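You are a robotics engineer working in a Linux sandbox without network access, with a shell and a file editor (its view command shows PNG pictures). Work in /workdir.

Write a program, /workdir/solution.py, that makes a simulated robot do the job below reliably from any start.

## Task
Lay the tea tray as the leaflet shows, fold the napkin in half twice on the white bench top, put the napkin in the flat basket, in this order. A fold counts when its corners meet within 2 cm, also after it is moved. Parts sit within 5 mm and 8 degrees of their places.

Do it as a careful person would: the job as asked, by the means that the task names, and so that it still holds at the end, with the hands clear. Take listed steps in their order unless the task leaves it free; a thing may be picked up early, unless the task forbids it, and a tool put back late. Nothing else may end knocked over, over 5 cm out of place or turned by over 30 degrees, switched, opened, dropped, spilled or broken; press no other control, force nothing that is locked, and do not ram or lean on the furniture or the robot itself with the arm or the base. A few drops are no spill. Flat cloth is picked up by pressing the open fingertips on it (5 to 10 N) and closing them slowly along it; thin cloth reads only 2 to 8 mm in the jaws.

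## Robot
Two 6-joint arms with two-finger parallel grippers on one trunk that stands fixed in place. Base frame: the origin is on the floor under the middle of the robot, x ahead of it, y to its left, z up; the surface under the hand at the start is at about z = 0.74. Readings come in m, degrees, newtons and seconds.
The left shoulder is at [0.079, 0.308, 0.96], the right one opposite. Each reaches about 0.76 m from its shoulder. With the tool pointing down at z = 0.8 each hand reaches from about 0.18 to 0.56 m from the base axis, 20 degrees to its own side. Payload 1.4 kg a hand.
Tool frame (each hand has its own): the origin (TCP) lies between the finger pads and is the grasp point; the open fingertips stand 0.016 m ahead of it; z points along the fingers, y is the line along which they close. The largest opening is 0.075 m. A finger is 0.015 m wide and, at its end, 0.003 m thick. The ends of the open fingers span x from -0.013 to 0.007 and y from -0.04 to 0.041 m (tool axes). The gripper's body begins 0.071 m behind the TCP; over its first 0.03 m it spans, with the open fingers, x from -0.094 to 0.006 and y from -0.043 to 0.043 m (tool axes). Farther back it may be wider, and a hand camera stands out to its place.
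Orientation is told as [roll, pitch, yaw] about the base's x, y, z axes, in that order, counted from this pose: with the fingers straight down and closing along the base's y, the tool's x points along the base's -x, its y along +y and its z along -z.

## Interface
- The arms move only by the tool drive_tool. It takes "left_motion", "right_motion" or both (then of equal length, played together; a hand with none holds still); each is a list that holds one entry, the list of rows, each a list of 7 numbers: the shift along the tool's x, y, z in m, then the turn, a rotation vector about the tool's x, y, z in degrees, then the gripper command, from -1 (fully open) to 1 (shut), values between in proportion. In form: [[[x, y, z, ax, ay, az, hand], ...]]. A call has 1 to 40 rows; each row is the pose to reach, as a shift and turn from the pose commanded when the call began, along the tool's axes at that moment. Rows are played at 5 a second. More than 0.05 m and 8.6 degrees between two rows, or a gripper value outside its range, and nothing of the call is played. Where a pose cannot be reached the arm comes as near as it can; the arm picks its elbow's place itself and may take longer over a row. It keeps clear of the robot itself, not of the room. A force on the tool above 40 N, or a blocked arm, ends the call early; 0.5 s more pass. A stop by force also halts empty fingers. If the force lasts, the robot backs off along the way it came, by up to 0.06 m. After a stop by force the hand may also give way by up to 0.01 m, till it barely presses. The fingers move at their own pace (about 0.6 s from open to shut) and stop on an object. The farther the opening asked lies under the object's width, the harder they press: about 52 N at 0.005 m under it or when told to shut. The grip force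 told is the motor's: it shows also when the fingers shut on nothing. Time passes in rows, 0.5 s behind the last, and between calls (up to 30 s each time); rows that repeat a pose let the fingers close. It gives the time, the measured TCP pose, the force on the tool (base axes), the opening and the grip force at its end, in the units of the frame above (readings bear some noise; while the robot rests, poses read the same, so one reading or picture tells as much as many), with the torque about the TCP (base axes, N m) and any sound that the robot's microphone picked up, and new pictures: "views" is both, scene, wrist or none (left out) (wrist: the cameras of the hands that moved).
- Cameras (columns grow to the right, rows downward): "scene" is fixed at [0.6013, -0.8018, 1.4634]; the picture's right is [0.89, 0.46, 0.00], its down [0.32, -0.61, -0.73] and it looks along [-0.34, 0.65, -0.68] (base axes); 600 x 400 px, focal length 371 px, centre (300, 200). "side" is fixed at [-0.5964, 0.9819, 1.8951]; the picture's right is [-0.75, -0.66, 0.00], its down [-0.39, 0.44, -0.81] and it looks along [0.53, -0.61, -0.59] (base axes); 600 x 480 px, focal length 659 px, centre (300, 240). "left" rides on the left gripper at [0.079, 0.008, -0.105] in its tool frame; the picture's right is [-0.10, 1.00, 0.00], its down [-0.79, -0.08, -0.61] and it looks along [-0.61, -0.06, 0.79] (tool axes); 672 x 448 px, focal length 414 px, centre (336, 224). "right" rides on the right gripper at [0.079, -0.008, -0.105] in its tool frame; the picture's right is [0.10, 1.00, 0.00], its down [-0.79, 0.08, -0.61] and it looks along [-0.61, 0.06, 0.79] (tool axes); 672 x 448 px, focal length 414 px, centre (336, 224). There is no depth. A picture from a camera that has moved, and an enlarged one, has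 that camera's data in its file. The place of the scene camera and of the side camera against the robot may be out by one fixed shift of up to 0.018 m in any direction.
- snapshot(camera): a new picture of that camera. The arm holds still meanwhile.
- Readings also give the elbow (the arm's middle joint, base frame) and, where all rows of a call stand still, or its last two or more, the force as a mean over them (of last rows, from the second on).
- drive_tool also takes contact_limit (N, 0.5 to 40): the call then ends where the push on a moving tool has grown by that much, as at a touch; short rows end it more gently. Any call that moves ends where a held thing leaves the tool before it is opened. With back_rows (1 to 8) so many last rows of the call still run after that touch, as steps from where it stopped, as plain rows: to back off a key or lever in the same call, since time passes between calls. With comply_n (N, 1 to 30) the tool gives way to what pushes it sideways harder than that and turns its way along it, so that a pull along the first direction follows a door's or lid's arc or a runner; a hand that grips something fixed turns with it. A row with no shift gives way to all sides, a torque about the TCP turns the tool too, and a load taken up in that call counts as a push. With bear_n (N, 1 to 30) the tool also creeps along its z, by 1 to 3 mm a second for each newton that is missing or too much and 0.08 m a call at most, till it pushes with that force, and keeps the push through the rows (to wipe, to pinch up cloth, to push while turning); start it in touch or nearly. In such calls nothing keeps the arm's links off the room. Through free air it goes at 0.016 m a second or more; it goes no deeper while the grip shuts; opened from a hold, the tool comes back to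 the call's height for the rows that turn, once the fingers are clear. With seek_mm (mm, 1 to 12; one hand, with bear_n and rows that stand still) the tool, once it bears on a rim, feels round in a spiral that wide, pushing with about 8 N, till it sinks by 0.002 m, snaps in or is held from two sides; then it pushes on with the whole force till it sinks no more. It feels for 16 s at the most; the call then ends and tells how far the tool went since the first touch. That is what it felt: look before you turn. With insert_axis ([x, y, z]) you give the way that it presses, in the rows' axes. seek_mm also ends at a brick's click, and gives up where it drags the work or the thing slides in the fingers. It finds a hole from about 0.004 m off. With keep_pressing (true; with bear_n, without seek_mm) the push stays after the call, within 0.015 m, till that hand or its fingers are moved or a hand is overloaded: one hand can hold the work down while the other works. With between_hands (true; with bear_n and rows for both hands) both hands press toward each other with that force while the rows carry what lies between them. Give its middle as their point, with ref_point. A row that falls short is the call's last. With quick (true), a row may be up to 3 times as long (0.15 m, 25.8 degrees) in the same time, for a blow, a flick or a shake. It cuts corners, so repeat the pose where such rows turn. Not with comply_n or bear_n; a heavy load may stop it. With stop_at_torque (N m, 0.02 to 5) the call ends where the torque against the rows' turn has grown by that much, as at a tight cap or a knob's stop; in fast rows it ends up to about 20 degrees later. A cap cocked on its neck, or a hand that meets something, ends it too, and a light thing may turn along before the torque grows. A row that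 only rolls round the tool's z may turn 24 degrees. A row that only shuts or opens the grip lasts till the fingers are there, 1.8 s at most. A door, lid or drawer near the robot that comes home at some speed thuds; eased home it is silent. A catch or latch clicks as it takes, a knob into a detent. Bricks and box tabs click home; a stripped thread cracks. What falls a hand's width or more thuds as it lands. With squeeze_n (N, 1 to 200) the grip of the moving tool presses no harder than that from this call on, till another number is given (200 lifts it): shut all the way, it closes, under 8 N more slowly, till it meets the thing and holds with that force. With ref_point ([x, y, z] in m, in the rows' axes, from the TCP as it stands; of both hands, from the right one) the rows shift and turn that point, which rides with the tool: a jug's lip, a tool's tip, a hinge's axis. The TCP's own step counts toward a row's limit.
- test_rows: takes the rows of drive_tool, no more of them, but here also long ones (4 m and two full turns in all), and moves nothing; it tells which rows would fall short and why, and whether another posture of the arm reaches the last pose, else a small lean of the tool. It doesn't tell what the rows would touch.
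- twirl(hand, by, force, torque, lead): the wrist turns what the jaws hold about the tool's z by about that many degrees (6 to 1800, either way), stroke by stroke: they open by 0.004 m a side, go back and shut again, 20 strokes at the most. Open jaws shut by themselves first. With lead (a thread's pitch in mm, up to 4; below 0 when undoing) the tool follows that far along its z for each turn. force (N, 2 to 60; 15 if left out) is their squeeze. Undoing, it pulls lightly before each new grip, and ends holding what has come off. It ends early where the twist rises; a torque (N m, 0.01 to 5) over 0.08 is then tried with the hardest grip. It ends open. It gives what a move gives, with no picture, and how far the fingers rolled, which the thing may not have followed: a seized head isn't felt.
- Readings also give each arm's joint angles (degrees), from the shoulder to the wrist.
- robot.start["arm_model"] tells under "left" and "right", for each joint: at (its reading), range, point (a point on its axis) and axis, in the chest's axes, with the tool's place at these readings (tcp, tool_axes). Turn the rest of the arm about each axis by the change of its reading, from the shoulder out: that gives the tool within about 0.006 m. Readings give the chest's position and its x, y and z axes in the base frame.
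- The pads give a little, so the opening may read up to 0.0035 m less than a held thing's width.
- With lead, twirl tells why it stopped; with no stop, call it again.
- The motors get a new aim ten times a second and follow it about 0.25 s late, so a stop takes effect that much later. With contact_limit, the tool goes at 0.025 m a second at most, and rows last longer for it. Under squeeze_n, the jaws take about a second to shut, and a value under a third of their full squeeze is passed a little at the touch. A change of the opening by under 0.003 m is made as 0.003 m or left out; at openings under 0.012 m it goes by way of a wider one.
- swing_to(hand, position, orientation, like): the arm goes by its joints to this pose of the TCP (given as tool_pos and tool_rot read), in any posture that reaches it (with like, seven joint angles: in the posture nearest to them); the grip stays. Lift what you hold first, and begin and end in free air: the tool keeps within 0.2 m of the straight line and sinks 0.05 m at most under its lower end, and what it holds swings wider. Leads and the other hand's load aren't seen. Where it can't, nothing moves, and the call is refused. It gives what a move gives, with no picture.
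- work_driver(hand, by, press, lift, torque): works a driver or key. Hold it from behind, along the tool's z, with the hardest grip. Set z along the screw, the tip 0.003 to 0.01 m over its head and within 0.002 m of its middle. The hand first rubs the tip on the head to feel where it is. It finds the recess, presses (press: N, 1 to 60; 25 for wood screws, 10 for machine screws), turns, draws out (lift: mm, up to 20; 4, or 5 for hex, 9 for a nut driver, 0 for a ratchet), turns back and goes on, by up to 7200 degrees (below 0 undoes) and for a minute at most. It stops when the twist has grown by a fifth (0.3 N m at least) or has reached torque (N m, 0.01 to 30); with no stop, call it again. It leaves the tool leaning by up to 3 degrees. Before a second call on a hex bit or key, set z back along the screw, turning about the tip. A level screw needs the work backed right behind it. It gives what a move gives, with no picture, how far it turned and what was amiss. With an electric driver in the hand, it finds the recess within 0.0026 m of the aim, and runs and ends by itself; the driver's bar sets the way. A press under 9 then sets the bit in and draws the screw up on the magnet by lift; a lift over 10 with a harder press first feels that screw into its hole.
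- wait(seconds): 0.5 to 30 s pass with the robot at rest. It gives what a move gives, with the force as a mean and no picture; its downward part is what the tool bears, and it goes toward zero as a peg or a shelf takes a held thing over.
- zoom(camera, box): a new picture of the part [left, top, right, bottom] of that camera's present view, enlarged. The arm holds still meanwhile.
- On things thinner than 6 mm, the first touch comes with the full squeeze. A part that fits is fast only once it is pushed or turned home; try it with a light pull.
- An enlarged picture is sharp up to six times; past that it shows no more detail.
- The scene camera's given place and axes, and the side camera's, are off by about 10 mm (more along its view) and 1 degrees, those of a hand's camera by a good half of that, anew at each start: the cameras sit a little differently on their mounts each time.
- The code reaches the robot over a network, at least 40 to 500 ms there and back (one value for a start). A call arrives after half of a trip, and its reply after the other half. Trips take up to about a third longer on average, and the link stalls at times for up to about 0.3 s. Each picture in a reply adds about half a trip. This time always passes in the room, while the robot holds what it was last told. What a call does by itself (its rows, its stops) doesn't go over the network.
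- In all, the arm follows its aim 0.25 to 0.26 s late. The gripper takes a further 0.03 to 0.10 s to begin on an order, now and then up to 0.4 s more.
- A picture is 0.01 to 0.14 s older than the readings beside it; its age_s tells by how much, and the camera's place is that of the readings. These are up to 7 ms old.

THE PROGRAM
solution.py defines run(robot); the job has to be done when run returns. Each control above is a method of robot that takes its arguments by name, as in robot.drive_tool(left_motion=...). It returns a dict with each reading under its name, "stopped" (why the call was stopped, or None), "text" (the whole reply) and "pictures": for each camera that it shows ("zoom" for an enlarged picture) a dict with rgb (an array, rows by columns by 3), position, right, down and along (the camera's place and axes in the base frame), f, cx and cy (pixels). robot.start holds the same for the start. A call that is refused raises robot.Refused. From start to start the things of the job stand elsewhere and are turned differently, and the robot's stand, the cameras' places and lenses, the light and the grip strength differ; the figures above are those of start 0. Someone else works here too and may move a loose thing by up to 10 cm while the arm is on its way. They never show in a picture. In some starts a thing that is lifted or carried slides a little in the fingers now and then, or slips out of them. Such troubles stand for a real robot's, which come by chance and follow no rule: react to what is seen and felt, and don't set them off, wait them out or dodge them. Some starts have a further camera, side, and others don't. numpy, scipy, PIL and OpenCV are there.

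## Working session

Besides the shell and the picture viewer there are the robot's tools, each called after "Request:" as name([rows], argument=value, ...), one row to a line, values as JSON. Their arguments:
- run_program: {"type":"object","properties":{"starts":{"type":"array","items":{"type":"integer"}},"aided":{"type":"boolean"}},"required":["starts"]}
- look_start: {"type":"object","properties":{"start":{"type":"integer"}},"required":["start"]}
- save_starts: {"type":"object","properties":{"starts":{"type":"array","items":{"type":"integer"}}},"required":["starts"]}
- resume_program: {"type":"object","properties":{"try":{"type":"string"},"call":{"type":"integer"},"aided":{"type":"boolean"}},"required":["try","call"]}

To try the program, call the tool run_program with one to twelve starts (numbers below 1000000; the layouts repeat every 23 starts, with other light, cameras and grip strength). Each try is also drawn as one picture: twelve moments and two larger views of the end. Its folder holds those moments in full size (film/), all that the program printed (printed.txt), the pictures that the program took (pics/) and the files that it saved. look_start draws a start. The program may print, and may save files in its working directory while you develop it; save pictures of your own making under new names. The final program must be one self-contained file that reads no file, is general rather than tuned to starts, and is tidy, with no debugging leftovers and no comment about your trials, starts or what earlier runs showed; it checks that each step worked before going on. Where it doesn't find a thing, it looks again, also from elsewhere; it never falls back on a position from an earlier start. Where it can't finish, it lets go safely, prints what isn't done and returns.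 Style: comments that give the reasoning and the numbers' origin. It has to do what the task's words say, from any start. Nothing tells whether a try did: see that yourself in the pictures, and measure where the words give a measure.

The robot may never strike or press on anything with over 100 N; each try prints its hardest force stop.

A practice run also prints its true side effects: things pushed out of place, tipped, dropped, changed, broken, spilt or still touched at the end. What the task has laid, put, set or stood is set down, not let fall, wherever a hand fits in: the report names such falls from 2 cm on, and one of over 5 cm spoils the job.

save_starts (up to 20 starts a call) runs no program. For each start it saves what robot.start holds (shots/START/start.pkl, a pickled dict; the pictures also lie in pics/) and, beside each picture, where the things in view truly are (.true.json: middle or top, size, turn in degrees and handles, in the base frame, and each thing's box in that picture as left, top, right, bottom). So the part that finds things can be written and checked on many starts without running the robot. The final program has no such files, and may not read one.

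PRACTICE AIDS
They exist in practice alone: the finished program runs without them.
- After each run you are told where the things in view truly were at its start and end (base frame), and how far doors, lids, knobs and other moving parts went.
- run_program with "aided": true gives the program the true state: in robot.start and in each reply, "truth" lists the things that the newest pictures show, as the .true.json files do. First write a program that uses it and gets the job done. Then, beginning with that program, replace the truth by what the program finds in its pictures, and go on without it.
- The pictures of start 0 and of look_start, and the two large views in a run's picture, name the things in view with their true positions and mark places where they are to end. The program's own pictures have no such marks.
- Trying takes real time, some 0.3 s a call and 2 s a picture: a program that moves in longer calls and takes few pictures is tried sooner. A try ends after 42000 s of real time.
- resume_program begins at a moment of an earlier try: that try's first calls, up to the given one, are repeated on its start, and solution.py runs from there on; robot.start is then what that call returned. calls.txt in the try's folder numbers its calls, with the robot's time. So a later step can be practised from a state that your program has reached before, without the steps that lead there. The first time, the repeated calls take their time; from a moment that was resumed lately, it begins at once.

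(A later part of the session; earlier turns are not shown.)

```bash
cd /workdir && ls && wc -l src/*.py exp/*.py
```

```text
build.sh
cal1.py
cal2.py
cal3.py
cal4.py
caldata.pkl
caldata2.pkl
dev_util.py
exp
fake.py
fing.pkl
fing.py
fr.py
lay.py
leaf.pkl
lib.py
pics
runs
sh.py
shapes.pkl
shapeviews.pkl
shots
show.py
shp.py
shpfit.py
solution.py
src
start0
stops.py
sv.py
t1.py
t10.py
t11.py
t12.py
t13.py
t14.py
t15.py
t16.py
t17.py
t18.py
t19.py
t2.py
t20.py
t21.py
t22.py
t23.py
t24.py
t25.py
t26.py
t27.py
t28.py
t29.py
t3.py
t30.py
t31.py
t32.py
t4.py
t5.py
t6.py
t7.py
t8.py
t9.py
v
    72 src/10_geometry.py
   131 src/20_arm.py
    93 src/25_body.py
   120 src/30_view.py
   244 src/35_calibrate.py
    98 src/40_shapes.py
   225 src/45_parts.py
    40 src/47_leaflet.py
   207 src/50_room.py
   113 src/60_survey.py
   385 src/70_tray.py
   144 src/80_napkin.py
    24 exp/a.py
    24 exp/b.py
    55 exp/base.py
    47 exp/c.py
     1 exp/cals.py
    40 exp/common.py
    19 exp/d.py
    26 exp/devlog.py
    30 exp/e.py
    22 exp/f.py
    11 exp/g.py
    67 exp/h.py
    25 exp/kin.py
    21 exp/nap.py
  2284 total
```

```bash
cd /workdir && cat src/80_napkin.py && cat exp/h.py && cat exp/nap.py
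```

```text
# ---------------------------------------------------------------- the napkin

NAPKIN = Kind('napkin', None, [((0.14, 0.8), (-0.1, 0.035))], None)
NAPKIN_SIDE = 0.304
LAYER = 0.002
CLOTH_STEP = 0.002
CLOTH_GRID = grid_over([0.13, -0.62], [0.76, 0.42], CLOTH_STEP)


class Cloth:
    """The napkin's outline as seen from above, pieced together from pictures."""

    def __init__(self, room, views, level=BENCH + LAYER):
        views = [view.without(room.parts) for view in views]
        red = sum(view.from_above(tint_of(view, NAPKIN), CLOTH_GRID, level) for view in views)
        shown = sum(view.from_above(view.clear, CLOTH_GRID, level) for view in views)
        # The tray's wood is reddish too.
        off_tray = (abs(room.tray.local(np.insert(CLOTH_GRID, 2, BENCH, axis=-1))[..., :2]) > TRAY_HALF + 0.008).any(axis=-1)
        self.seen, red = shown > 0.9, red * off_tray / np.maximum(shown, 0.9)
        # Closing by 14 mm takes out the white stripes.
        self.mask = cv2.morphologyEx((red > 0.5).astype(np.uint8), cv2.MORPH_CLOSE, np.ones((7, 7)))
        contour = max(cv2.findContours(self.mask, cv2.RETR_EXTERNAL, cv2.CHAIN_APPROX_NONE)[0], key=len, default=())
        if len(contour) < 60:
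            raise Trouble('the napkin is not to be seen')
        columns, rows = contour[:, 0].T
        self.outline = np.insert(CLOTH_GRID[rows, columns], 2, BENCH, axis=1)
        self.sure = cv2.erode(self.seen.astype(np.uint8), np.ones((9, 9)))[rows, columns] > 0
        (x, y), _, degrees = cv2.minAreaRect(self.outline[:, :2].astype(np.float32))
        self.middle, self.axes = np.array([x, y, BENCH]), about_z(rad((degrees + 45) % 90 - 45))
        self.size = np.ptp(self.outline @ self.axes, axis=0)[:2]

    def farthest(self, direction):
        return self.outline[(self.outline @ direction).argmax()]

    def hem(self, point, outward):
        """Where the line through a point leaves the outline in this direction."""
        near = self.outline[abs((self.outline - point) @ np.cross(UP, outward)) < 0.007]
        reach = (near - point) @ outward
        return point + np.median(reach[reach > reach.max() - 0.008]) * outward

    def middle_of_side(self, outward):
        """The point of a side that lies halfway between the two hems that meet it."""
        along = np.cross(UP, outward)
        ends = [self.hem(self.farthest(outward + way) - 0.018 * outward, way) for way in (along, -along)]
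        return self.hem((ends[0] + ends[1]) / 2, outward)


def find_napkin(room, spot, level=BENCH + LAYER):
    """Look at the napkin, which lay about this spot, till all of its outline has been seen."""
    views = []
    for swing in (35, -20, 60, 0, -50, 30):
        arm = min(room.body.arms, key=lambda arm: arm.bearing(spot)[1])
        views += islice(looks_at(room, spot, [swing * -arm.sign], 0, 0.38), 1)
        with suppress(Trouble):
            cloth = Cloth(room, views, level) if views else None
            if cloth and cloth.sure.mean() > 0.97:
                return cloth
            spot = cloth.outline[~cloth.sure].mean(axis=0) if cloth else spot
    raise Trouble('the napkin is not to be seen whole')


class Pinch(namedtuple('Pinch', 'arm tips yaw side tilt roll')):
    """A hand at the cloth's hem, known by the middle of its fingertips.

    The cloth lies to the left (side 1) or right (-1) of the hand's yaw; `roll` lowers the outer finger.
    """

    @property
    def inward(self):
        return flat(self.yaw + self.side * np.pi / 2)

    def shifted(self, by):
        return self._replace(tips=self.tips + by)

    def posture(self, seed=None):
        axes = turn(self.roll * np.cross(self.inward, UP)) @ hand_axes(self.yaw, self.tilt)
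        return self.arm.solve(self.tips - FINGERTIP * axes[:, 2], axes, seed)


def pinch_at(arm, tips, inward, roll):
    side = min((1, -1), key=lambda side: abs(wrapped(heading(inward) - side * np.pi / 2 - arm.bearing(tips)[0])))
    return Pinch(arm, tips, heading(inward) - side * np.pi / 2, side, 0.0, roll)


def leaned(room, pinches, rolls=None, gap=0.0):
    """These pinches with the leans, nearest to their own, at which they are in easy reach and keep clear."""
    choices = []
    for pinch in pinches:
        clearance, found = room.gauge(pinch.arm, alone=True), []
        for tilt, roll in product(rad(np.arange(0, 41, 8)), [pinch.roll] if rolls is None else rolls):
            option = pinch._replace(tilt=tilt, roll=roll)
            q = option.posture()
            if q is not None and q[2] > EASY_ELBOW and clearance(q, gap) > 0.003:
                cost = np.hypot(tilt - pinch.tilt, roll - pinch.roll) + 0.5 * np.hypot(tilt, roll - 0.15)
                found.append((cost + 4 * max(0, abs(q[5]) - 1.85), option, arm_balls(pinch.arm, q, gap)))
        choices.append(found)
    best, least = None, np.inf
    for pair in sorted(product(*choices), key=lambda pair: sum(choice[0] for choice in pair)):
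        costs, options, balls = zip(*pair)
        if sum(costs) > least:
            break
        space = between(*balls) if len(balls) > 1 else 1.0
        if space > 0.012 and sum(costs) + 25 * max(0, 0.04 - space) < least:
            best, least = options, sum(costs) + 25 * max(0, 0.04 - space)
    if not best:
        raise Trouble('the hands do not reach the napkin there')
    return best


def between(one, other):
    """The least distance between two sets of balls."""
    return (cdist(one[0], other[0]) - one[1][:, None] - other[1]).min()


def move_pinches(room, stages, step=0.015, gaps=None, count=None, **options):
    """Move the hands together through stages, each a pinch for every hand; the first is where they are."""
    tracks = {pinch.arm: [pinch.arm.goal] for pinch in stages[0]}
    for before, after in zip(stages, stages[1:]):
        rows = count or 1 + int(max(max(np.linalg.norm(b.tips - a.tips) / step,
                                        np.linalg.norm([b.yaw - a.yaw, b.tilt - a.tilt, b.roll - a.roll]) / rad(5))
                                    for a, b in zip(before, after)))
        for (a, b), t in product(zip(before, after), np.arange(1, rows + 1) / rows):
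            pinch = Pinch(a.arm, *(x + t * (y - x) for x, y in zip(a[1:], b[1:])))
            tracks[a.arm].append(pinch.posture(tracks[a.arm][-1]))
            if tracks[a.arm][-1] is None:
                raise Trouble(f'the {a.arm.side} arm does not reach that far')
    return room.body.play({arm: track[1:] for arm, track in tracks.items()}, gaps, **options)


AIR_ROLLS = rad([-16, -6, 4, 14, 24])


def drape(room, pinches, marks):
    """Stages that take the line between the fingertips through marks: (its middle, its turn from now)."""
    middle = np.mean([pinch.tips for pinch in pinches], axis=0)
    stages, last = [tuple(pinches)], (middle, 0.0)
    for mark in marks:
        count = 1 + int(max(np.linalg.norm(mark[0] - last[0]) / 0.1, abs(mark[1] - last[1]) / 0.5))
        for t in np.arange(1, count + 1) / count:
            place, angle = (x + t * (y - x) for x, y in zip(last, mark))
            stages.append(leaned(room, [now._replace(tips=place + about_z(angle) @ (first.tips - middle), yaw=first.yaw + angle)
                                        for first, now in zip(pinches, stages[-1])], AIR_ROLLS))
        last = mark
    return stages
def mv(room,robot,stages,*a,**k):
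    if not move_pinches(room,stages,*a,**k): trace('stopped',[t[:150] for t in robot.extra()])
def grab(room,robot,hems,inwards,arms,roll,inset,out,depth):
    B=room.body; gap=inset+out
    ps=[pinch_at(a,at_height(h+w*(inset-gap/2),BENCH+gap/2*np.sin(rad(roll))),w,rad(roll)) for a,h,w in zip(arms,hems,inwards)]
    ps=leaned(room,ps,gap=gap); up=leaned(room,[p.shifted(.05*UP) for p in ps],gap=gap)
    for a in B.arms: room.follow(a,lifted(a,a.goal,.9))
    room.park(B.other(arms[0]))
    for p in up:
        if not room.go(p.arm,p.posture(),gap): raise Trouble('no way to hover')
    def at(dz,shift=0): return [p.shifted(dz*UP+shift*p.inward) for p in ps]
    mv(room,robot,[up,at(.008)],.012); B.settle(arms,.001,3)
    mv(room,robot,[at(.008),at(-depth)],.004); B.play({a:[a.goal]*2 for a in arms})
    def rep(s): trace(s,*[x for p in ps for x in (p.arm.side[0],int(np.degrees(p.tilt)),((p.arm.pose()[0]+FINGERTIP*p.arm.pose()[1][:,2]-p.tips)@np.c_[np.cross(p.inward,UP),p.inward,UP]*1e3).round(1),p.arm.force[2],p.arm.gap)])
    rep('press')
    gs=np.r_[np.arange(gap-.004,0.001,-.004),0]
    mv(room,robot,[at(-depth),at(-depth,gap/2)],count=len(gs),gaps={a:gs for a in arms},squeeze_n=200)
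    B.play({a:[a.goal]*2 for a in arms},{a:0 for a in arms}); rep('shut')
    for a in arms: B.look(a)
    mv(room,robot,[at(-depth,gap/2),at(.003,gap/2)],.006)
    return at(.003,gap/2)
def letgo(room,robot,ps,gap=.02):
    B=room.body; arms=[p.arm for p in ps]; trace('held',[a.gap for a in arms])
    B.play({a:[a.goal]*3 for a in arms},{a:gap for a in arms})
    mv(room,robot,[ps,leaned(room,[p.shifted(.05*UP) for p in ps],AIR_ROLLS,gap)],.012)
    for a in arms: B.look(a)
def side_toward(thing,w): return max((s*thing.axes[:,i] for s in(1,-1) for i in(0,1)),key=lambda v:v@w)
def halve(room,robot,cloth,left,way,end,roll,inset,out,depth,drag):
    B=room.body; left=side_toward(cloth,left); sides=[left,-left]
    ps=grab(room,robot,[cloth.middle_of_side(s) for s in sides],[-s for s in sides],B.arms,roll,inset,out,depth)
    m=np.mean([p.tips for p in ps],axis=0); ang=wrapped(way+np.pi/2-heading(ps[0].tips-ps[1].tips)); w=flat(way)
    st=drape(room,ps,[(m+.17*UP,0),(at_height(end-(.165+drag)*w,BENCH+.173),ang)]); mv(room,robot,st); shot(robot,end-.17*w+.08*UP); nap(robot,'hanging')
    st=drape(room,st[-1],[(at_height(end,BENCH+.010),0)]); mv(room,robot,st)
    shot(robot,end-.07*w); letgo(room,robot,st[-1])
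    return end-.075*w
def flap(room,robot,cloth,way,roll,inset,out,depth):
    B=room.body; way=side_toward(cloth,way); hem,far=cloth.middle_of_side(-way),cloth.middle_of_side(way); arm=min(B.arms,key=lambda a:max(a.bearing(h)[1] for h in(hem,far)))
    ps=grab(room,robot,[hem],[way],[arm],roll,inset,out,depth); g=ps[0].tips; end=far-way*inset*.7
    st=drape(room,ps,[(g+(end-g)*t+h*UP,0) for t,h in((.1,.06),(.3,.10),(.5,.115))]); mv(room,robot,st); shot(robot,(g+end)/2+.05*UP)
    st=drape(room,st[-1],[(g+(end-g)*t+h*UP,0) for t,h in((.7,.10),(.9,.06),(1,.012))]); mv(room,robot,st); shot(robot,(g+end)/2); letgo(room,robot,st[-1])
    return end-.07*way
def basket(room,robot,cloth,side,roll,inset,out,depth):
    B=room.body; side=side_toward(cloth,side)
    ps=grab(room,robot,[cloth.middle_of_side(side)],[-side],[B.right],roll,inset,out,depth); g=ps[0].tips
    way=side_toward(room.basket,np.array([0,-1,0])); b=room.basket.place; ang=wrapped(heading(way)+np.pi/2-ps[0].yaw)
    st=drape(room,ps,[(g+.06*UP-.02*side,0),(g+.17*UP-.05*side,0),(b-.12*way+.19*UP,ang)]); mv(room,robot,st,.02); shot(robot,b-.12*way+.1*UP); nap(robot,'hanging')
    st=drape(room,st[-1],[(b+.062*way+.02*UP,0)]); mv(room,robot,st); shot(robot,b,40); letgo(room,robot,st[-1])
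def run(robot):
    robot,room,n=setup(robot); B=room.body; room.parts=[]
    #        f1: roll inset out depth drag | f2: kind roll inset | b: roll inset
    V={'100':(3,.020,.010,.006,.02,'c',8,.022,14,.025),'101':(3,.016,.008,.006,.02,'c',8,.022,14,.025),'102':(4,.020,.010,.009,.02,'c',5,.022,9,.025),
       '103':(4,.020,.014,.008,.02,'c',11,.022,18,.025),'104':(6,.020,.010,.006,.02,'f',8,.022,14,.03),'106':(4,.025,.010,.004,.0,'c',8,.027,10,.03),
       '107':(4,.020,.010,.006,.0,'f',8,.022,14,.025),'108':(6,.026,.006,.008,.02,'c',6,.022,10,.02),'109':(4,.020,.008,.006,.02,'c',8,.018,14,.025),
       '111':(5,.014,.010,.006,.02,'c',8,.022,20,.025),'112':(4,.020,.010,.006,.02,'c',8,.022,14,.025),'2':(8,.020,.010,.006,.02,'c',14,.022,14,.025)}[n]
    try:
        C=nap(robot,'start'); robot.tag='f1'; cloth=find_napkin(room,at_height(C.mean(0),BENCH)); cy=cloth.middle[1]; th=rad(45 if cy<0.01 else -45)*(V[5]=='c')
        at=halve(room,robot,cloth,np.array([0,1.,0]),th,np.array([.41,cy,BENCH])+.076*flat(th)*(V[5]=='c')+.05*flat(0)*(V[5]=='f'),*V[:5]); nap(robot,'FOLD1')
        robot.tag='f2'; cloth=find_napkin(room,at); trace('size',cloth.size,cloth.middle); way=flat(0)
        if V[5]=='c': at=halve(room,robot,cloth,flat(th)*np.sign(th),0,np.array([.45,np.clip(-.05,cy-.05,cy+.05),BENCH]),V[6],V[7],.01,.006,.005)
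        else: at=flap(room,robot,cloth,np.array([0,-1,0]),V[6],V[7],.01,.006); way=np.array([0,1,0])
        nap(robot,'FOLD2'); robot.tag='b'; cloth=find_napkin(room,at); trace('size',cloth.size,cloth.middle)
        basket(room,robot,cloth,way,V[8],V[9],.012,.006); nap(robot,'BASKET')
        room.peer(B.right,room.basket.place,30,0,.3)
    except Trouble as e: print('GAVE UP',robot.tag,e); trace('GAVE UP',e)
    except Exception:
        import traceback; trace(traceback.format_exc()); print('CRASH')
    finally: save_room(robot,room)
import os
def setup(robot):
    robot=LOG[0]=Logged(robot); B=Body(robot); room=Room(B); n=os.getcwd().split('start')[-1]; c=CALS[n]
    for a in B.arms:
        o,sh,m,r=map(np.array,c[a.side]); a.offset,a.shift,a.mount,a.mount_axes=o,sh,m,turn(r); B.renew_aim(a)
    room.tray,room.basket=Tray(*c['marks'][0]),Basket(*c['marks'][1]); room.unknown=0; room.leaflet=Leaflet([.69,0,BENCH],0.,1.)
    K={'small cup':CUP,'tea tin':TIN,'tea strainer':STRAINER,'teapot lid':LID,'clay teapot':TEAPOT}
    for t in robot.start['truth']:
        if t['name'] in K:
            p=at_height(t['centre'],BENCH); R=about_z(rad(t['yaw']))
            room.parts.append(Part(K[t['name']],p-R@[.022,.0145,0]*(t['name']=='clay teapot'),R))
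    return robot,room,n
def nap(robot,label=''):
    for t in robot.last.get('truth',[]):
        if t['name']=='napkin':
            C=np.array(t['own_corners']); d=lambda i,j:((C[i]-C[j])*1e3).round().astype(int)[:2].tolist()
            if label: trace('NAP',label,'c',t['centre'],'top',t['top_z'],'open',t['lies_open'],'x-pairs',d(3,0),d(2,1),'y-pairs',d(0,1),d(3,2),'max %d'%(cdist(C,C).max()*1e3),C[0])
            return C
def shot(robot,at,half=55):
    p=robot.start['pictures']['scene']; l=np.array([p['right'],p['down'],p['along']])@(at-p['position']); u=np.array([p['cx'],p['cy']])+p['f']*l[:2]/l[2]
    robot.zoom(camera='scene',box=[int(u[0]-1.5*half),int(u[1]-half),int(u[0]+1.5*half),int(u[1]+half)])
```

```bash
cd /workdir && cat src/10_geometry.py src/20_arm.py src/25_body.py; cat exp/devlog.py
```

```text
from collections import namedtuple
from contextlib import suppress
from copy import copy
from functools import cached_property, partial
from itertools import chain, islice, product

import cv2
import numpy as np
from scipy.optimize import least_squares
from scipy.spatial import cKDTree
from scipy.spatial.distance import cdist
from scipy.spatial.transform import Rotation

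BENCH = 0.74
UP = np.array([0.0, 0.0, 1.0])
FINGERS_DOWN = np.diag([-1.0, 1.0, -1.0])
rad = np.radians


class Trouble(Exception):
    """A step did not work; the caller may look again and retry."""


def turn(vector):
    """Rotation matrix of a rotation vector."""
    return cv2.Rodrigues(np.asarray(vector, float))[0]


def turn_of(matrix):
    """Rotation vector of a rotation matrix."""
    return Rotation.from_matrix(matrix).as_rotvec()


def about_z(angle):
    return turn([0.0, 0.0, angle])


def hand_axes(yaw, tilt):
    """Tool axes with level jaws, the fingers leaning by tilt toward the compass direction yaw."""
    return about_z(yaw) @ turn([0.0, -tilt, 0.0]) @ FINGERS_DOWN


def wrapped(angle):
    return (angle + np.pi) % (2 * np.pi) - np.pi


def heading(vector):
    return np.arctan2(vector[1], vector[0])


def flat(angle):
    return np.array([np.cos(angle), np.sin(angle), 0.0])


def unit(vector):
    return vector / np.linalg.norm(vector, axis=-1, keepdims=True)


def at_height(point, z):
    return np.array([point[0], point[1], z])


def apart(a, b):
    """Distance of two points as seen from above."""
    return float(np.hypot(a[0] - b[0], a[1] - b[1]))


def squared_up(matrix):
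    u, _, v = np.linalg.svd(matrix)
    return u @ v


# ---------------------------------------------------------------- the arms

JOINTS = [0, 1, 3, 4, 5, 6]  # the third of the seven readings is not a joint
FULL_GAP = 0.075
# Nominal place and rotation vector of each hand camera in its tool frame.
MOUNTS = {'left': ([0.0792, 0.0079, -0.1054], [-0.4969, -0.5473, 1.6017]),
          'right': ([0.0794, -0.0078, -0.1045], [-0.5336, -0.4839, 1.4153])}
# How far each joint trails its command when it slides (friction over stiffness).
FRICTION = rad([0.24, 0.65, 0.55, 0.42, 0.40, 0.40])
# How far each joint gives beyond its reading, per metre of lever to the hand's weight.
GIVE = np.array([0.0, 0.02, 0.0, 0.18, 0.2, 0.0])
# The elbow is straight at 14 degrees. Near that the arm can no longer correct its reach, and
# the joints' friction reads as a force large enough to stop it; so it stays well bent if it can.
LEAST_ELBOW, EASY_ELBOW = rad(22), rad(44)


class Arm:
    """Kinematics, calibration and state of one arm.

    Joint angles are always the motors' readings. Poses are true ones: the
    wrist sits some degrees off its readings and the whole arm a few
    centimetres off its place, which `offset` and `shift` make good.
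    """

    def __init__(self, start, side):
        model, chest = start['arm_model'][side], np.array(start['chest position'])
        self.side, self.sign = side, 1 if side == 'left' else -1
        self.model_at = rad(model['at'])[JOINTS]
        self.low, self.high = rad(model['range'])[JOINTS].T + rad([[2.5], [-2.5]])
        self.low[2] = LEAST_ELBOW
        self.points = np.array(model['point'])[JOINTS] + chest
        self.axes = unit(np.array(model['axis'])[JOINTS])
        self.tcp = np.array(model['tcp']) + chest
        self.tool_axes = squared_up(np.array(model['tool_axes']).T)
        self.offset, self.shift = np.zeros(6), np.zeros(3)
        self.mount, self.mount_axes = np.array(MOUNTS[side][0]), turn(MOUNTS[side][1])
        self.q = self.model_at.copy()
        self.read(start)
        self.jaws = self.gap            # the opening last asked for
        self.goal = self.q.copy()       # where the joints were last meant to go
        self.drag = np.zeros(6)         # the command's lead over that, against friction
        self.sag = np.zeros(6)          # and against load, learnt from the readings
        self.aim = self.chain(self.q)[:2]
        self.load = self.held = None    # the part in the fingers, and its pose in the tool frame
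        self.way_back = None          # the move that would return it
        self.white = np.full(3, 150, np.float32)  # the bench as this hand's camera last saw it

    def chain(self, q):
        """Tool place and axes, and each joint's point and axis, of the ideal arm."""
        axes, place = np.eye(3), np.zeros(3)
        points, directions = np.empty((6, 3)), np.empty((6, 3))
        for i in range(6):
            point = self.points[i]
            points[i], directions[i] = axes @ point + place, axes @ self.axes[i]
            step = turn(self.axes[i] * (q[i] - self.model_at[i]))
            place, axes = place + axes @ (point - step @ point), axes @ step
        return axes @ self.tcp + place, axes @ self.tool_axes, points, directions

    def unchain(self, place, axes, seed, low, high):
        """Joint angles of the ideal arm for a pose, and how far they miss it."""
        q, miss = np.clip(seed, low, high), np.inf
        for _ in range(40):
            p, r, points, directions = self.chain(q)
            error = np.r_[place - p, 0.2 * turn_of(axes @ r.T)]
            before, miss = miss, np.linalg.norm(error)
            if miss < 3e-5 or abs(before - miss) < 2e-3 * miss:
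                break
            jacobian = np.vstack([np.cross(directions, p - points).T, 0.2 * directions.T])
            step = np.linalg.solve(jacobian.T @ jacobian + 1e-5 * np.eye(6), jacobian.T @ error)
            q = np.clip(q + step * min(1.0, 0.5 / (abs(step).max() + 1e-9)), low, high)
        return q, miss

    def joints_read_at(self, place, axes):
        """Joint readings behind a pose reading, which is finer than they are."""
        return self.unchain(place, axes, self.q, self.low - 0.08, self.high + 0.08)[0]

    def read(self, reply):
        self.q = rad(reply[self.side + '_joint angles'])[JOINTS]
        axes = Rotation.from_euler('xyz', reply[self.side + '_tool_rot'], degrees=True).as_matrix()
        self.q = self.joints_read_at(np.array(reply[self.side + '_tool_pos']), axes @ FINGERS_DOWN)
        self.gap = reply[self.side + '_finger_gap']
        self.force = np.array(reply[self.side + '_force'])

    def give(self, q):
        place, axes, points, directions = self.chain(q)
        lever = place - 0.1 * axes[:, 2] - points
        return GIVE * (directions[:, 1] * lever[:, 0] - directions[:, 0] * lever[:, 1])

    def true_chain(self, q):
        place, axes, points, _ = self.chain(q + self.offset + self.give(q + self.offset))
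        return place + self.shift, axes, points + self.shift

    def pose(self, q=None):
        return self.true_chain(self.q if q is None else q)[:2]

    def bearing(self, place):
        """Compass direction and distance of a place from the shoulder's upright axis."""
        way = place - self.shift - self.points[0]
        return heading(way), np.hypot(way[0], way[1])

    def solve(self, place, axes, seed=None):
        """Joint readings that put the tool truly at this pose, or None."""
        if seed is None:
            azimuth = self.bearing(place)[0]
            twist = wrapped(heading(axes[:, 1]) - np.pi / 2 - azimuth)
            seed = np.array([-self.sign * azimuth, 0.6, 1.4, 0.9, np.pi / 2, self.sign * twist])
        q, miss = self.unchain(place - self.shift, axes, seed + self.offset,
                               self.low + self.offset, self.high + self.offset)
        return q - self.offset - self.give(q - self.give(q)) if miss < 3e-4 else None

    def rows(self, track, gaps):
        """drive_tool rows for a track of joint angles, led ahead by friction and sag."""
        place, axes = self.aim
        rows = []
        for q, gap in zip(track, gaps):
            self.drag = np.clip(self.drag + 6 * (q - self.goal), -FRICTION, FRICTION)
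            self.goal = q
            self.aim = self.chain(np.clip(q + self.drag + self.sag, self.low - 0.035, self.high + 0.035))[:2]
            rows.append([*(axes.T @ (self.aim[0] - place)), *np.degrees(turn_of(axes.T @ self.aim[1])),
                         np.clip(1 - 2 * gap / FULL_GAP, -1, 1)])
        self.jaws = gaps[-1]
        return [[[float(value) for value in row] for row in rows]]

    def learn_miss(self):
        """Lead the next command by what the last one missed; a joint that must turn back crosses its friction."""
        miss = self.goal - self.q
        back = (miss * self.drag < 0) & (abs(miss) > rad(0.12))
        self.drag[back] = 0.5 * FRICTION[back] * np.sign(miss[back])
        self.sag = np.clip(self.sag + 0.9 * miss, -rad(4), rad(4))


class Body:
    """Moves the arms and takes their pictures."""

    def __init__(self, robot):
        self.robot = robot
        self.left, self.right = self.arms = Arm(robot.start, 'left'), Arm(robot.start, 'right')

    def other(self, arm):
        return self.right if arm is self.left else self.left

    def take(self, reply):
        for arm in self.arms:
            arm.read(reply)
        return reply

    def play(self, tracks, gaps=None, **options):
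        """Play joint tracks ({arm: rows}) of equal length; gaps gives each arm's opening, row by row."""
        count = len(next(iter(tracks.values())))
        gaps = {arm: np.broadcast_to((gaps or {}).get(arm, arm.jaws), count) for arm in tracks}
        for first in range(0, count, 40):
            part = slice(first, first + 40)
            motions = {arm.side + '_motion': arm.rows(tracks[arm][part], gaps[arm][part]) for arm in tracks}
            reply = self.take(self.robot.drive_tool(**motions, **options))
            if reply['stopped'] or 'out of reach' in reply['text']:
                for arm in tracks:
                    self.lose_aim(arm)
                return False
        return True

    @staticmethod
    def lose_aim(arm):
        """After a stop the robot's command lies about where the arm is."""
        arm.goal, arm.drag, arm.sag = arm.q.copy(), np.zeros(6), np.zeros(6)
        arm.aim = arm.chain(arm.q)[:2]

    def renew_aim(self, arm):
        """In free air, command the present pose outright, so that the command is known again."""
        place, axes = arm.chain(arm.q)[:2]
        angles = Rotation.from_matrix(axes @ FINGERS_DOWN).as_euler('xyz', degrees=True)
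        self.lose_aim(arm)
        try:
            self.take(self.robot.swing_to(hand=arm.side, position=place.tolist(), orientation=angles.tolist(),
                                          like=np.insert(np.degrees(arm.q), 2, 0.0).tolist()))
        except self.robot.Refused:
            pass

    def settle(self, arms, within=0.001, tries=4):
        """Nudge the command till the readings are at the goal."""
        for _ in range(tries):
            off = [arm for arm in arms if np.linalg.norm(arm.pose()[0] - arm.pose(arm.goal)[0]) > within]
            if not off:
                break
            for arm in off:
                arm.learn_miss()
            self.play({arm: [arm.goal] for arm in off})

    def look(self, arm):
        picture = self.robot.snapshot(camera=arm.side)['pictures'][arm.side]
        return View(picture, arm)


def filled(corners, step):
    """Joint postures with more put between them, so that no joint turns by over `step` at once."""
    return [corners[0]] + [q for a, b in zip(corners, corners[1:])
                           for q in np.linspace(a, b, 2 + int(abs(b - a).max() / step))[1:]]


def paced(arm, corners, step, sweep=rad(6.5)):
    """Rows through joint postures, at most `step` metres and `sweep` apart, easing in and out."""
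    fine = np.array(filled(corners, 0.1))
    poses = [arm.pose(q) for q in fine]
    lengths = [max(np.linalg.norm(b[0] - a[0]) / step, np.linalg.norm(turn_of(b[1] @ a[1].T)) / sweep, 1e-6)
               for a, b in zip(poses, poses[1:])]
    along = np.r_[0, np.cumsum(lengths)]
    count = int(np.ceil(along[-1] + 1))
    speeds = np.minimum(1, 0.5 * np.minimum(np.arange(1, count + 1), np.arange(count, 0, -1)))
    marks = np.cumsum(speeds) / speeds.sum() * along[-1]
    return np.array([np.interp(marks, along, column) for column in fine.T]).T


def straight(arm, start, place, axes, spacing=0.015):
    """Postures along a straight line from posture `start` to a pose, or None."""
    p, r = arm.pose(start)
    swing = turn_of(axes @ r.T)
    count = int(max(np.linalg.norm(place - p) / spacing, np.linalg.norm(swing) / 0.12)) + 1
    track = [start]
    for t in np.arange(1, count + 1) / count:
        track.append(arm.solve(p + t * (place - p), turn(t * swing) @ r, track[-1]))
        if track[-1] is None:
            return None
    return track


import pickle, time
class Logged:
    """dev only: records every call"""
    def __init__(s,robot):
        s.__dict__.update(r=robot,start=robot.start,Refused=robot.Refused,log=[],tag='',last=robot.start,truth={})
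    def __getattr__(s,n):
        f=getattr(s.r,n)
        def call(**k):
            r=f(**k)
            if 'clock' in r: s.last=r
            rec={a:b for a,b in r.items() if a!='pictures'}
            rec['pictures']={c:dict({a:b for a,b in p.items() if a!='rgb'},png=cv2.imencode('.png',np.asarray(p['rgb']))[1]) for c,p in r.get('pictures',{}).items()}
            s.log.append(dict(n=len(s.log)+1,call=n,args=k,tag=s.tag,r=rec))
            return r
        return call
    def extra(s): return [l for l in s.last['text'].split('\n') if not l.startswith(('left_','right_','chest','clock','left joints','right joints'))]
    def save(s,**k): pickle.dump(dict(start=s.start,log=s.log,**k),open('log.pkl','wb'))
LOG=[None]
def trace(*a):
    r=LOG[0]; print(len(r.log) if r else '',*[np.array2string(x,precision=3,suppress_small=True,separator=',').replace(' ','') if isinstance(x,np.ndarray) else x for x in a],file=TRACE)
    if r and a[0] in('HOP',): r.tag=a[1]
import sys,io
TRACE=open('trace.txt','w',buffering=1)

def save_room(robot,room):
    robot.save(cal={a.side:(a.offset,a.shift,a.mount,a.mount_axes) for a in room.body.arms},marks=[t and (*t.place[:2],t.yaw) for t in (room.tray,room.basket)])
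```

```bash
cd /workdir && for s in 104 109; do echo == $s; cut -c1-260 runs/016_start$s/trace.txt | head -40; ls runs/016_start$s/pics | tr '\n' ' '; done; cat exp/e.py; cat sh.py
```

```text
== 104
2 NAP start c [0.369, -0.112, 0.74] top 0.742 open 1.0 x-pairs [303, 8] [304, 8] y-pairs [-13, 302] [-14, 302] max 432 [0.206,0.038,0.742]
20 press l 0 [-0.6,1.1,0.6] 6.2 0.0304 r 0 [2.8,0.2,-2.6] 3.4 0.0301
22 shut l 0 [-2.1,14.5,0.5] 3.2 0.0 r 0 [6.8,12.2,-2.3] 2.0 0.0
27 NAP hanging c [0.37, -0.11, 0.74] top 0.742 open 1.0 x-pairs [301, 8] [299, 9] y-pairs [-15, 302] [-13, 301] max 429 [0.208,0.039,0.742]
29 held [0.0, 0.0]
33 NAP FOLD1 c [0.37, -0.11, 0.74] top 0.742 open 1.0 x-pairs [301, 8] [299, 9] y-pairs [-15, 302] [-13, 301] max 429 [0.208,0.039,0.742]
40 size [0.314,0.306] [0.366,-0.104,0.74]
48 press r 0 [-1.3,-1.5,6.6] 6.4 0.0322
50 shut r 0 [-2.8,7.6,5.] 3.7 0.0014
56 held [0.0]
59 NAP FOLD2 c [0.37, -0.11, 0.74] top 0.745 open 1.0 x-pairs [301, 9] [299, 9] y-pairs [-15, 302] [-13, 302] max 429 [0.208,0.039,0.742]
65 size [0.313,0.305] [0.368,-0.104,0.74]
71 press r 8 [0.3,-1.2,8.] 6.9 0.0418
73 shut r 8 [-4.8,13.,3.6] 2.6 0.0
77 NAP hanging c [0.37, -0.11, 0.741] top 0.747 open 1.0 x-pairs [299, 8] [299, 9] y-pairs [-14, 303] [-14, 302] max 429 [0.209,0.04,0.742]
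79 held [0.0]
82 NAP BASKET c [0.37, -0.11, 0.741] top 0.747 open 1.0 x-pairs [299, 8] [299, 9] y-pairs [-14, 303] [-14, 302] max 429 [0.209,0.04,0.742]
000_left.json 000_left.png 000_right.json 000_right.png 000_scene.json 000_scene.png 000_side.json 000_side.png 006_right.json 006_right.png 009_right.json 009_right.png 011_right.json 011_right.png 029_left.json 029_left.png 030_right.json 030_right.png 035_zoom.json 035_zoom.png 038_zoom.json 038_zoom.png 041_left.json 041_left.png 042_right.json 042_right.png 046_right.json 046_right.png 049_right.json 049_right.png 051_right.json 051_right.png 065_right.json 065_right.png 069_zoom.json 069_zoom.png 071_zoom.json 071_zoom.png 075_right.json 075_right.png 077_right.json 077_right.png 080_right.json 080_right.png 083_right.json 083_right.png 094_right.json 094_right.png 098_zoom.json 098_zoom.png 100_zoom.json 100_zoom.png 104_right.json 104_right.png 106_right.json 106_right.png == 109
2 NAP start c [0.385, -0.148, 0.74] top 0.742 open 1.0 x-pairs [303, -10] [304, -10] y-pairs [5, 302] [4, 302] max 432 [0.231,0.011,0.742]
20 press l 0 [0.4,0.2,0.7] 4.4 0.0283 r 0 [1.6,0.7,-3.8] 3.4 0.0278
22 shut l 0 [-0.5,13.,1.4] 3.0 0.001 r 0 [0.4,10.7,-3.1] 4.1 0.0038
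25 stopped ['stopped in row 2 (right hand): the held thing left the tool; the commanded pose is now the measured one']
27 NAP hanging c [0.31, -0.133, 0.785] top 0.917 open 0.4 x-pairs [4, 79] [228, 120] y-pairs [-41, 39] [-265, -2] max 283 [0.209,-0.193,0.777]
29 held [0.001, 0.0]
33 NAP FOLD1 c [0.341, -0.092, 0.749] top 0.787 open 0.55 x-pairs [23, 103] [240, 118] y-pairs [12, 156] [-205, 141] max 267 [0.262,-0.076,0.758]
40 size [0.245,0.251] [0.357,-0.094,0.74]
51 press l 16 [-0.5,0.2,3.7] 5.8 0.0283 r 0 [1.1,-1.3,-2.8] 5.6 0.0276
53 shut l 16 [-3.8,-3.1,2.8] 2.2 0.0 r 0 [1.5,8.2,-3.8] 2.8 0.0
56 GAVE UP the hands do not reach the napkin there
000_left.json 000_left.png 000_right.json 000_right.png 000_scene.json 000_scene.png 000_side.json 000_side.png 006_right.json 006_right.png 008_right.json 008_right.png 011_right.json 011_right.png 028_left.json 028_left.png 029_right.json 029_right.png 033_zoom.json 033_zoom.png 035_zoom.json 035_zoom.png 039_left.json 039_left.png 040_right.json 040_right.png 044_right.json 044_right.png 046_right.json 046_right.png 049_right.json 049_right.png 067_left.json 067_left.png 068_right.json 068_right.png def run(robot):
    x=X(robot); B,L,R=x.B,x.L,x.R; robot=x.robot
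    try:
        x.calibrate(); C=x.napkin(); mid=C.mean(0)
        if x.n=='16':
            x.park(R); c=max(x.get('small cup'),key=lambda c:c[1]); t=[t for t in x.T if t['name']=='tea tray'][0]; tray=Tray(*t['centre'][:2],rad(t['yaw']))
            Rr=hand_axes(0,0); x.go(L,at_height(c,.9),Rr); x.line(L,at_height(c,.83),Rr); B.settle([L]); x.line(L,at_height(c,.785),Rr); B.play({L:[L.goal]*3},{L:0},squeeze_n=15); print('cup gap',L.gap,L.pose()[0])
            x.line(L,at_height(c,.86),Rr); p=tray.ring(2); x.line(L,at_height(p,.86),Rr); x.line(L,at_height(p,.815),Rr); B.settle([L]); robot.tag='cup'; B.look(L)
            for z in np.arange(.806,.785,-.002):
                x.line(L,at_height(p,z),Rr); print('%.3f %.4f'%(z,L.pose()[0][2]),L.force[2],[t['foot_top_z'][0] for t in robot.last['truth'] if t['name']=='small cup' and apart(t['centre'],p)<.03],end='; ')
            B.play({L:[L.goal]*3},{L:.075}); x.line(L,at_height(p,.92),Rr); B.look(L); print(p)
        V={'0':[(15,30,0,0),(25,40,0,0),(10,25,0,0),(35,50,0,0),(15,30,3,0),(25,40,3,0)],
           '3':[(15,30,3,1),(25,40,3,1),(15,30,0,1),(35,50,2,1),(10,25,4,1),(20,30,3,-1)],
           '16':[(55,50,0,0),(80,75,0,0),(45,40,0,0),(65,60,0,1),(35,30,0,0)]}[x.n]
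        x.park(L); arm=R
        for k,(d,gap,roll,stay) in enumerate(V):
            d/=1e3; gap/=1e3; px=mid[0]+[0,.03,-.03][k%3]; C=x.napkin(); e=np.array([px,np.sort(C[:,1])[:2].mean(),.742])
            x.go(arm,*look_pose(arm,e,0,0,.27),.075); robot.tag='look'; v=B.look(arm)
            g=grid_over([px-.02,e[1]-.05],[px+.0205,e[1]+.08],.001); m=cloth_from_above(v,g)[20]; e[1]=g[20,len(m)-np.argmin(m[:100][::-1])-len(m)+100,1]
            Rr=turn([rad(roll),0,0])@hand_axes(0,0); p=at_height(e+[0,d-gap/2,0],.7415)-FINGERTIP*Rr[:,2]
            x.go(arm,p+.04*UP,Rr,gap); x.line(arm,p+.005*UP,Rr,.015); B.settle([arm],.0015,2)
            robot.tag=f'V{int(d*1e3)},{int(gap*1e3)},{roll},{stay}'
            B.play({arm:[arm.goal]*6},bear_n=7); a=arm.pose()[0]-p; f=robot.last.get('right_mean force')
            gs=np.r_[np.arange(gap-.004,0,-.004),0,0,0]
            tr=[arm.solve(p+.005*UP+[0,stay*(gap-g_)/2,0],Rr,arm.goal) for g_ in gs]
            ok=B.play({arm:tr},{arm:gs},bear_n=7); g1=arm.gap; b=arm.pose()[0]-p; B.look(arm); B.lose_aim(arm)
            p2=arm.pose()[0]; x.line(arm,p2+[0,.01,.05],Rr,.015); B.look(arm); B.renew_aim(arm); C2=x.napkin()
            print(robot.tag,'press',(a*1e3).round(1),f,'shut',(b*1e3).round(1),ok,g1,'lifted',arm.gap,'moved',((C2-C)[:,:2]*1e3).round().astype(int).tolist())
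            x.line(arm,at_height(e+[0,.002,0],.764),Rr,.015); B.play({arm:[arm.goal]*3},{arm:.03}); x.line(arm,at_height(e,.83),Rr,.02)
    finally: robot.save()
import sys
from dev_util import *
# sh.py cols scale run:n,n,n run:n,n
cols=int(sys.argv[1]); sc=float(sys.argv[2]); ims=[];lab=[]
for a in sys.argv[3:]:
    run,ns=a.split(':'); L=loadlog(run); ns=[(int(n.split('-')[0]),int(n.split('-')[-1])) for n in ns.split(',')]
    for e in L['log']:
        if any(lo<=e['n']<=hi for lo,hi in ns) and e['r'].get('pictures'):
            im=pic(e)['rgb']
            if e['args'].get('camera') in('left','right'): im=im[::-1,::-1]
            ims.append(cv2.resize(im,(int(672*sc),int(448*sc)),interpolation=cv2.INTER_AREA)); lab.append(f"{e['n']} {e['args'].get('camera','')[:1]}")
sheet(ims,cols,'v/a.png',lab)
```

```bash
cd /workdir && python3 sh.py 3 0.66 016_start104:20-26,48-54 016_start109:22-28
```

```text
(no output)
```

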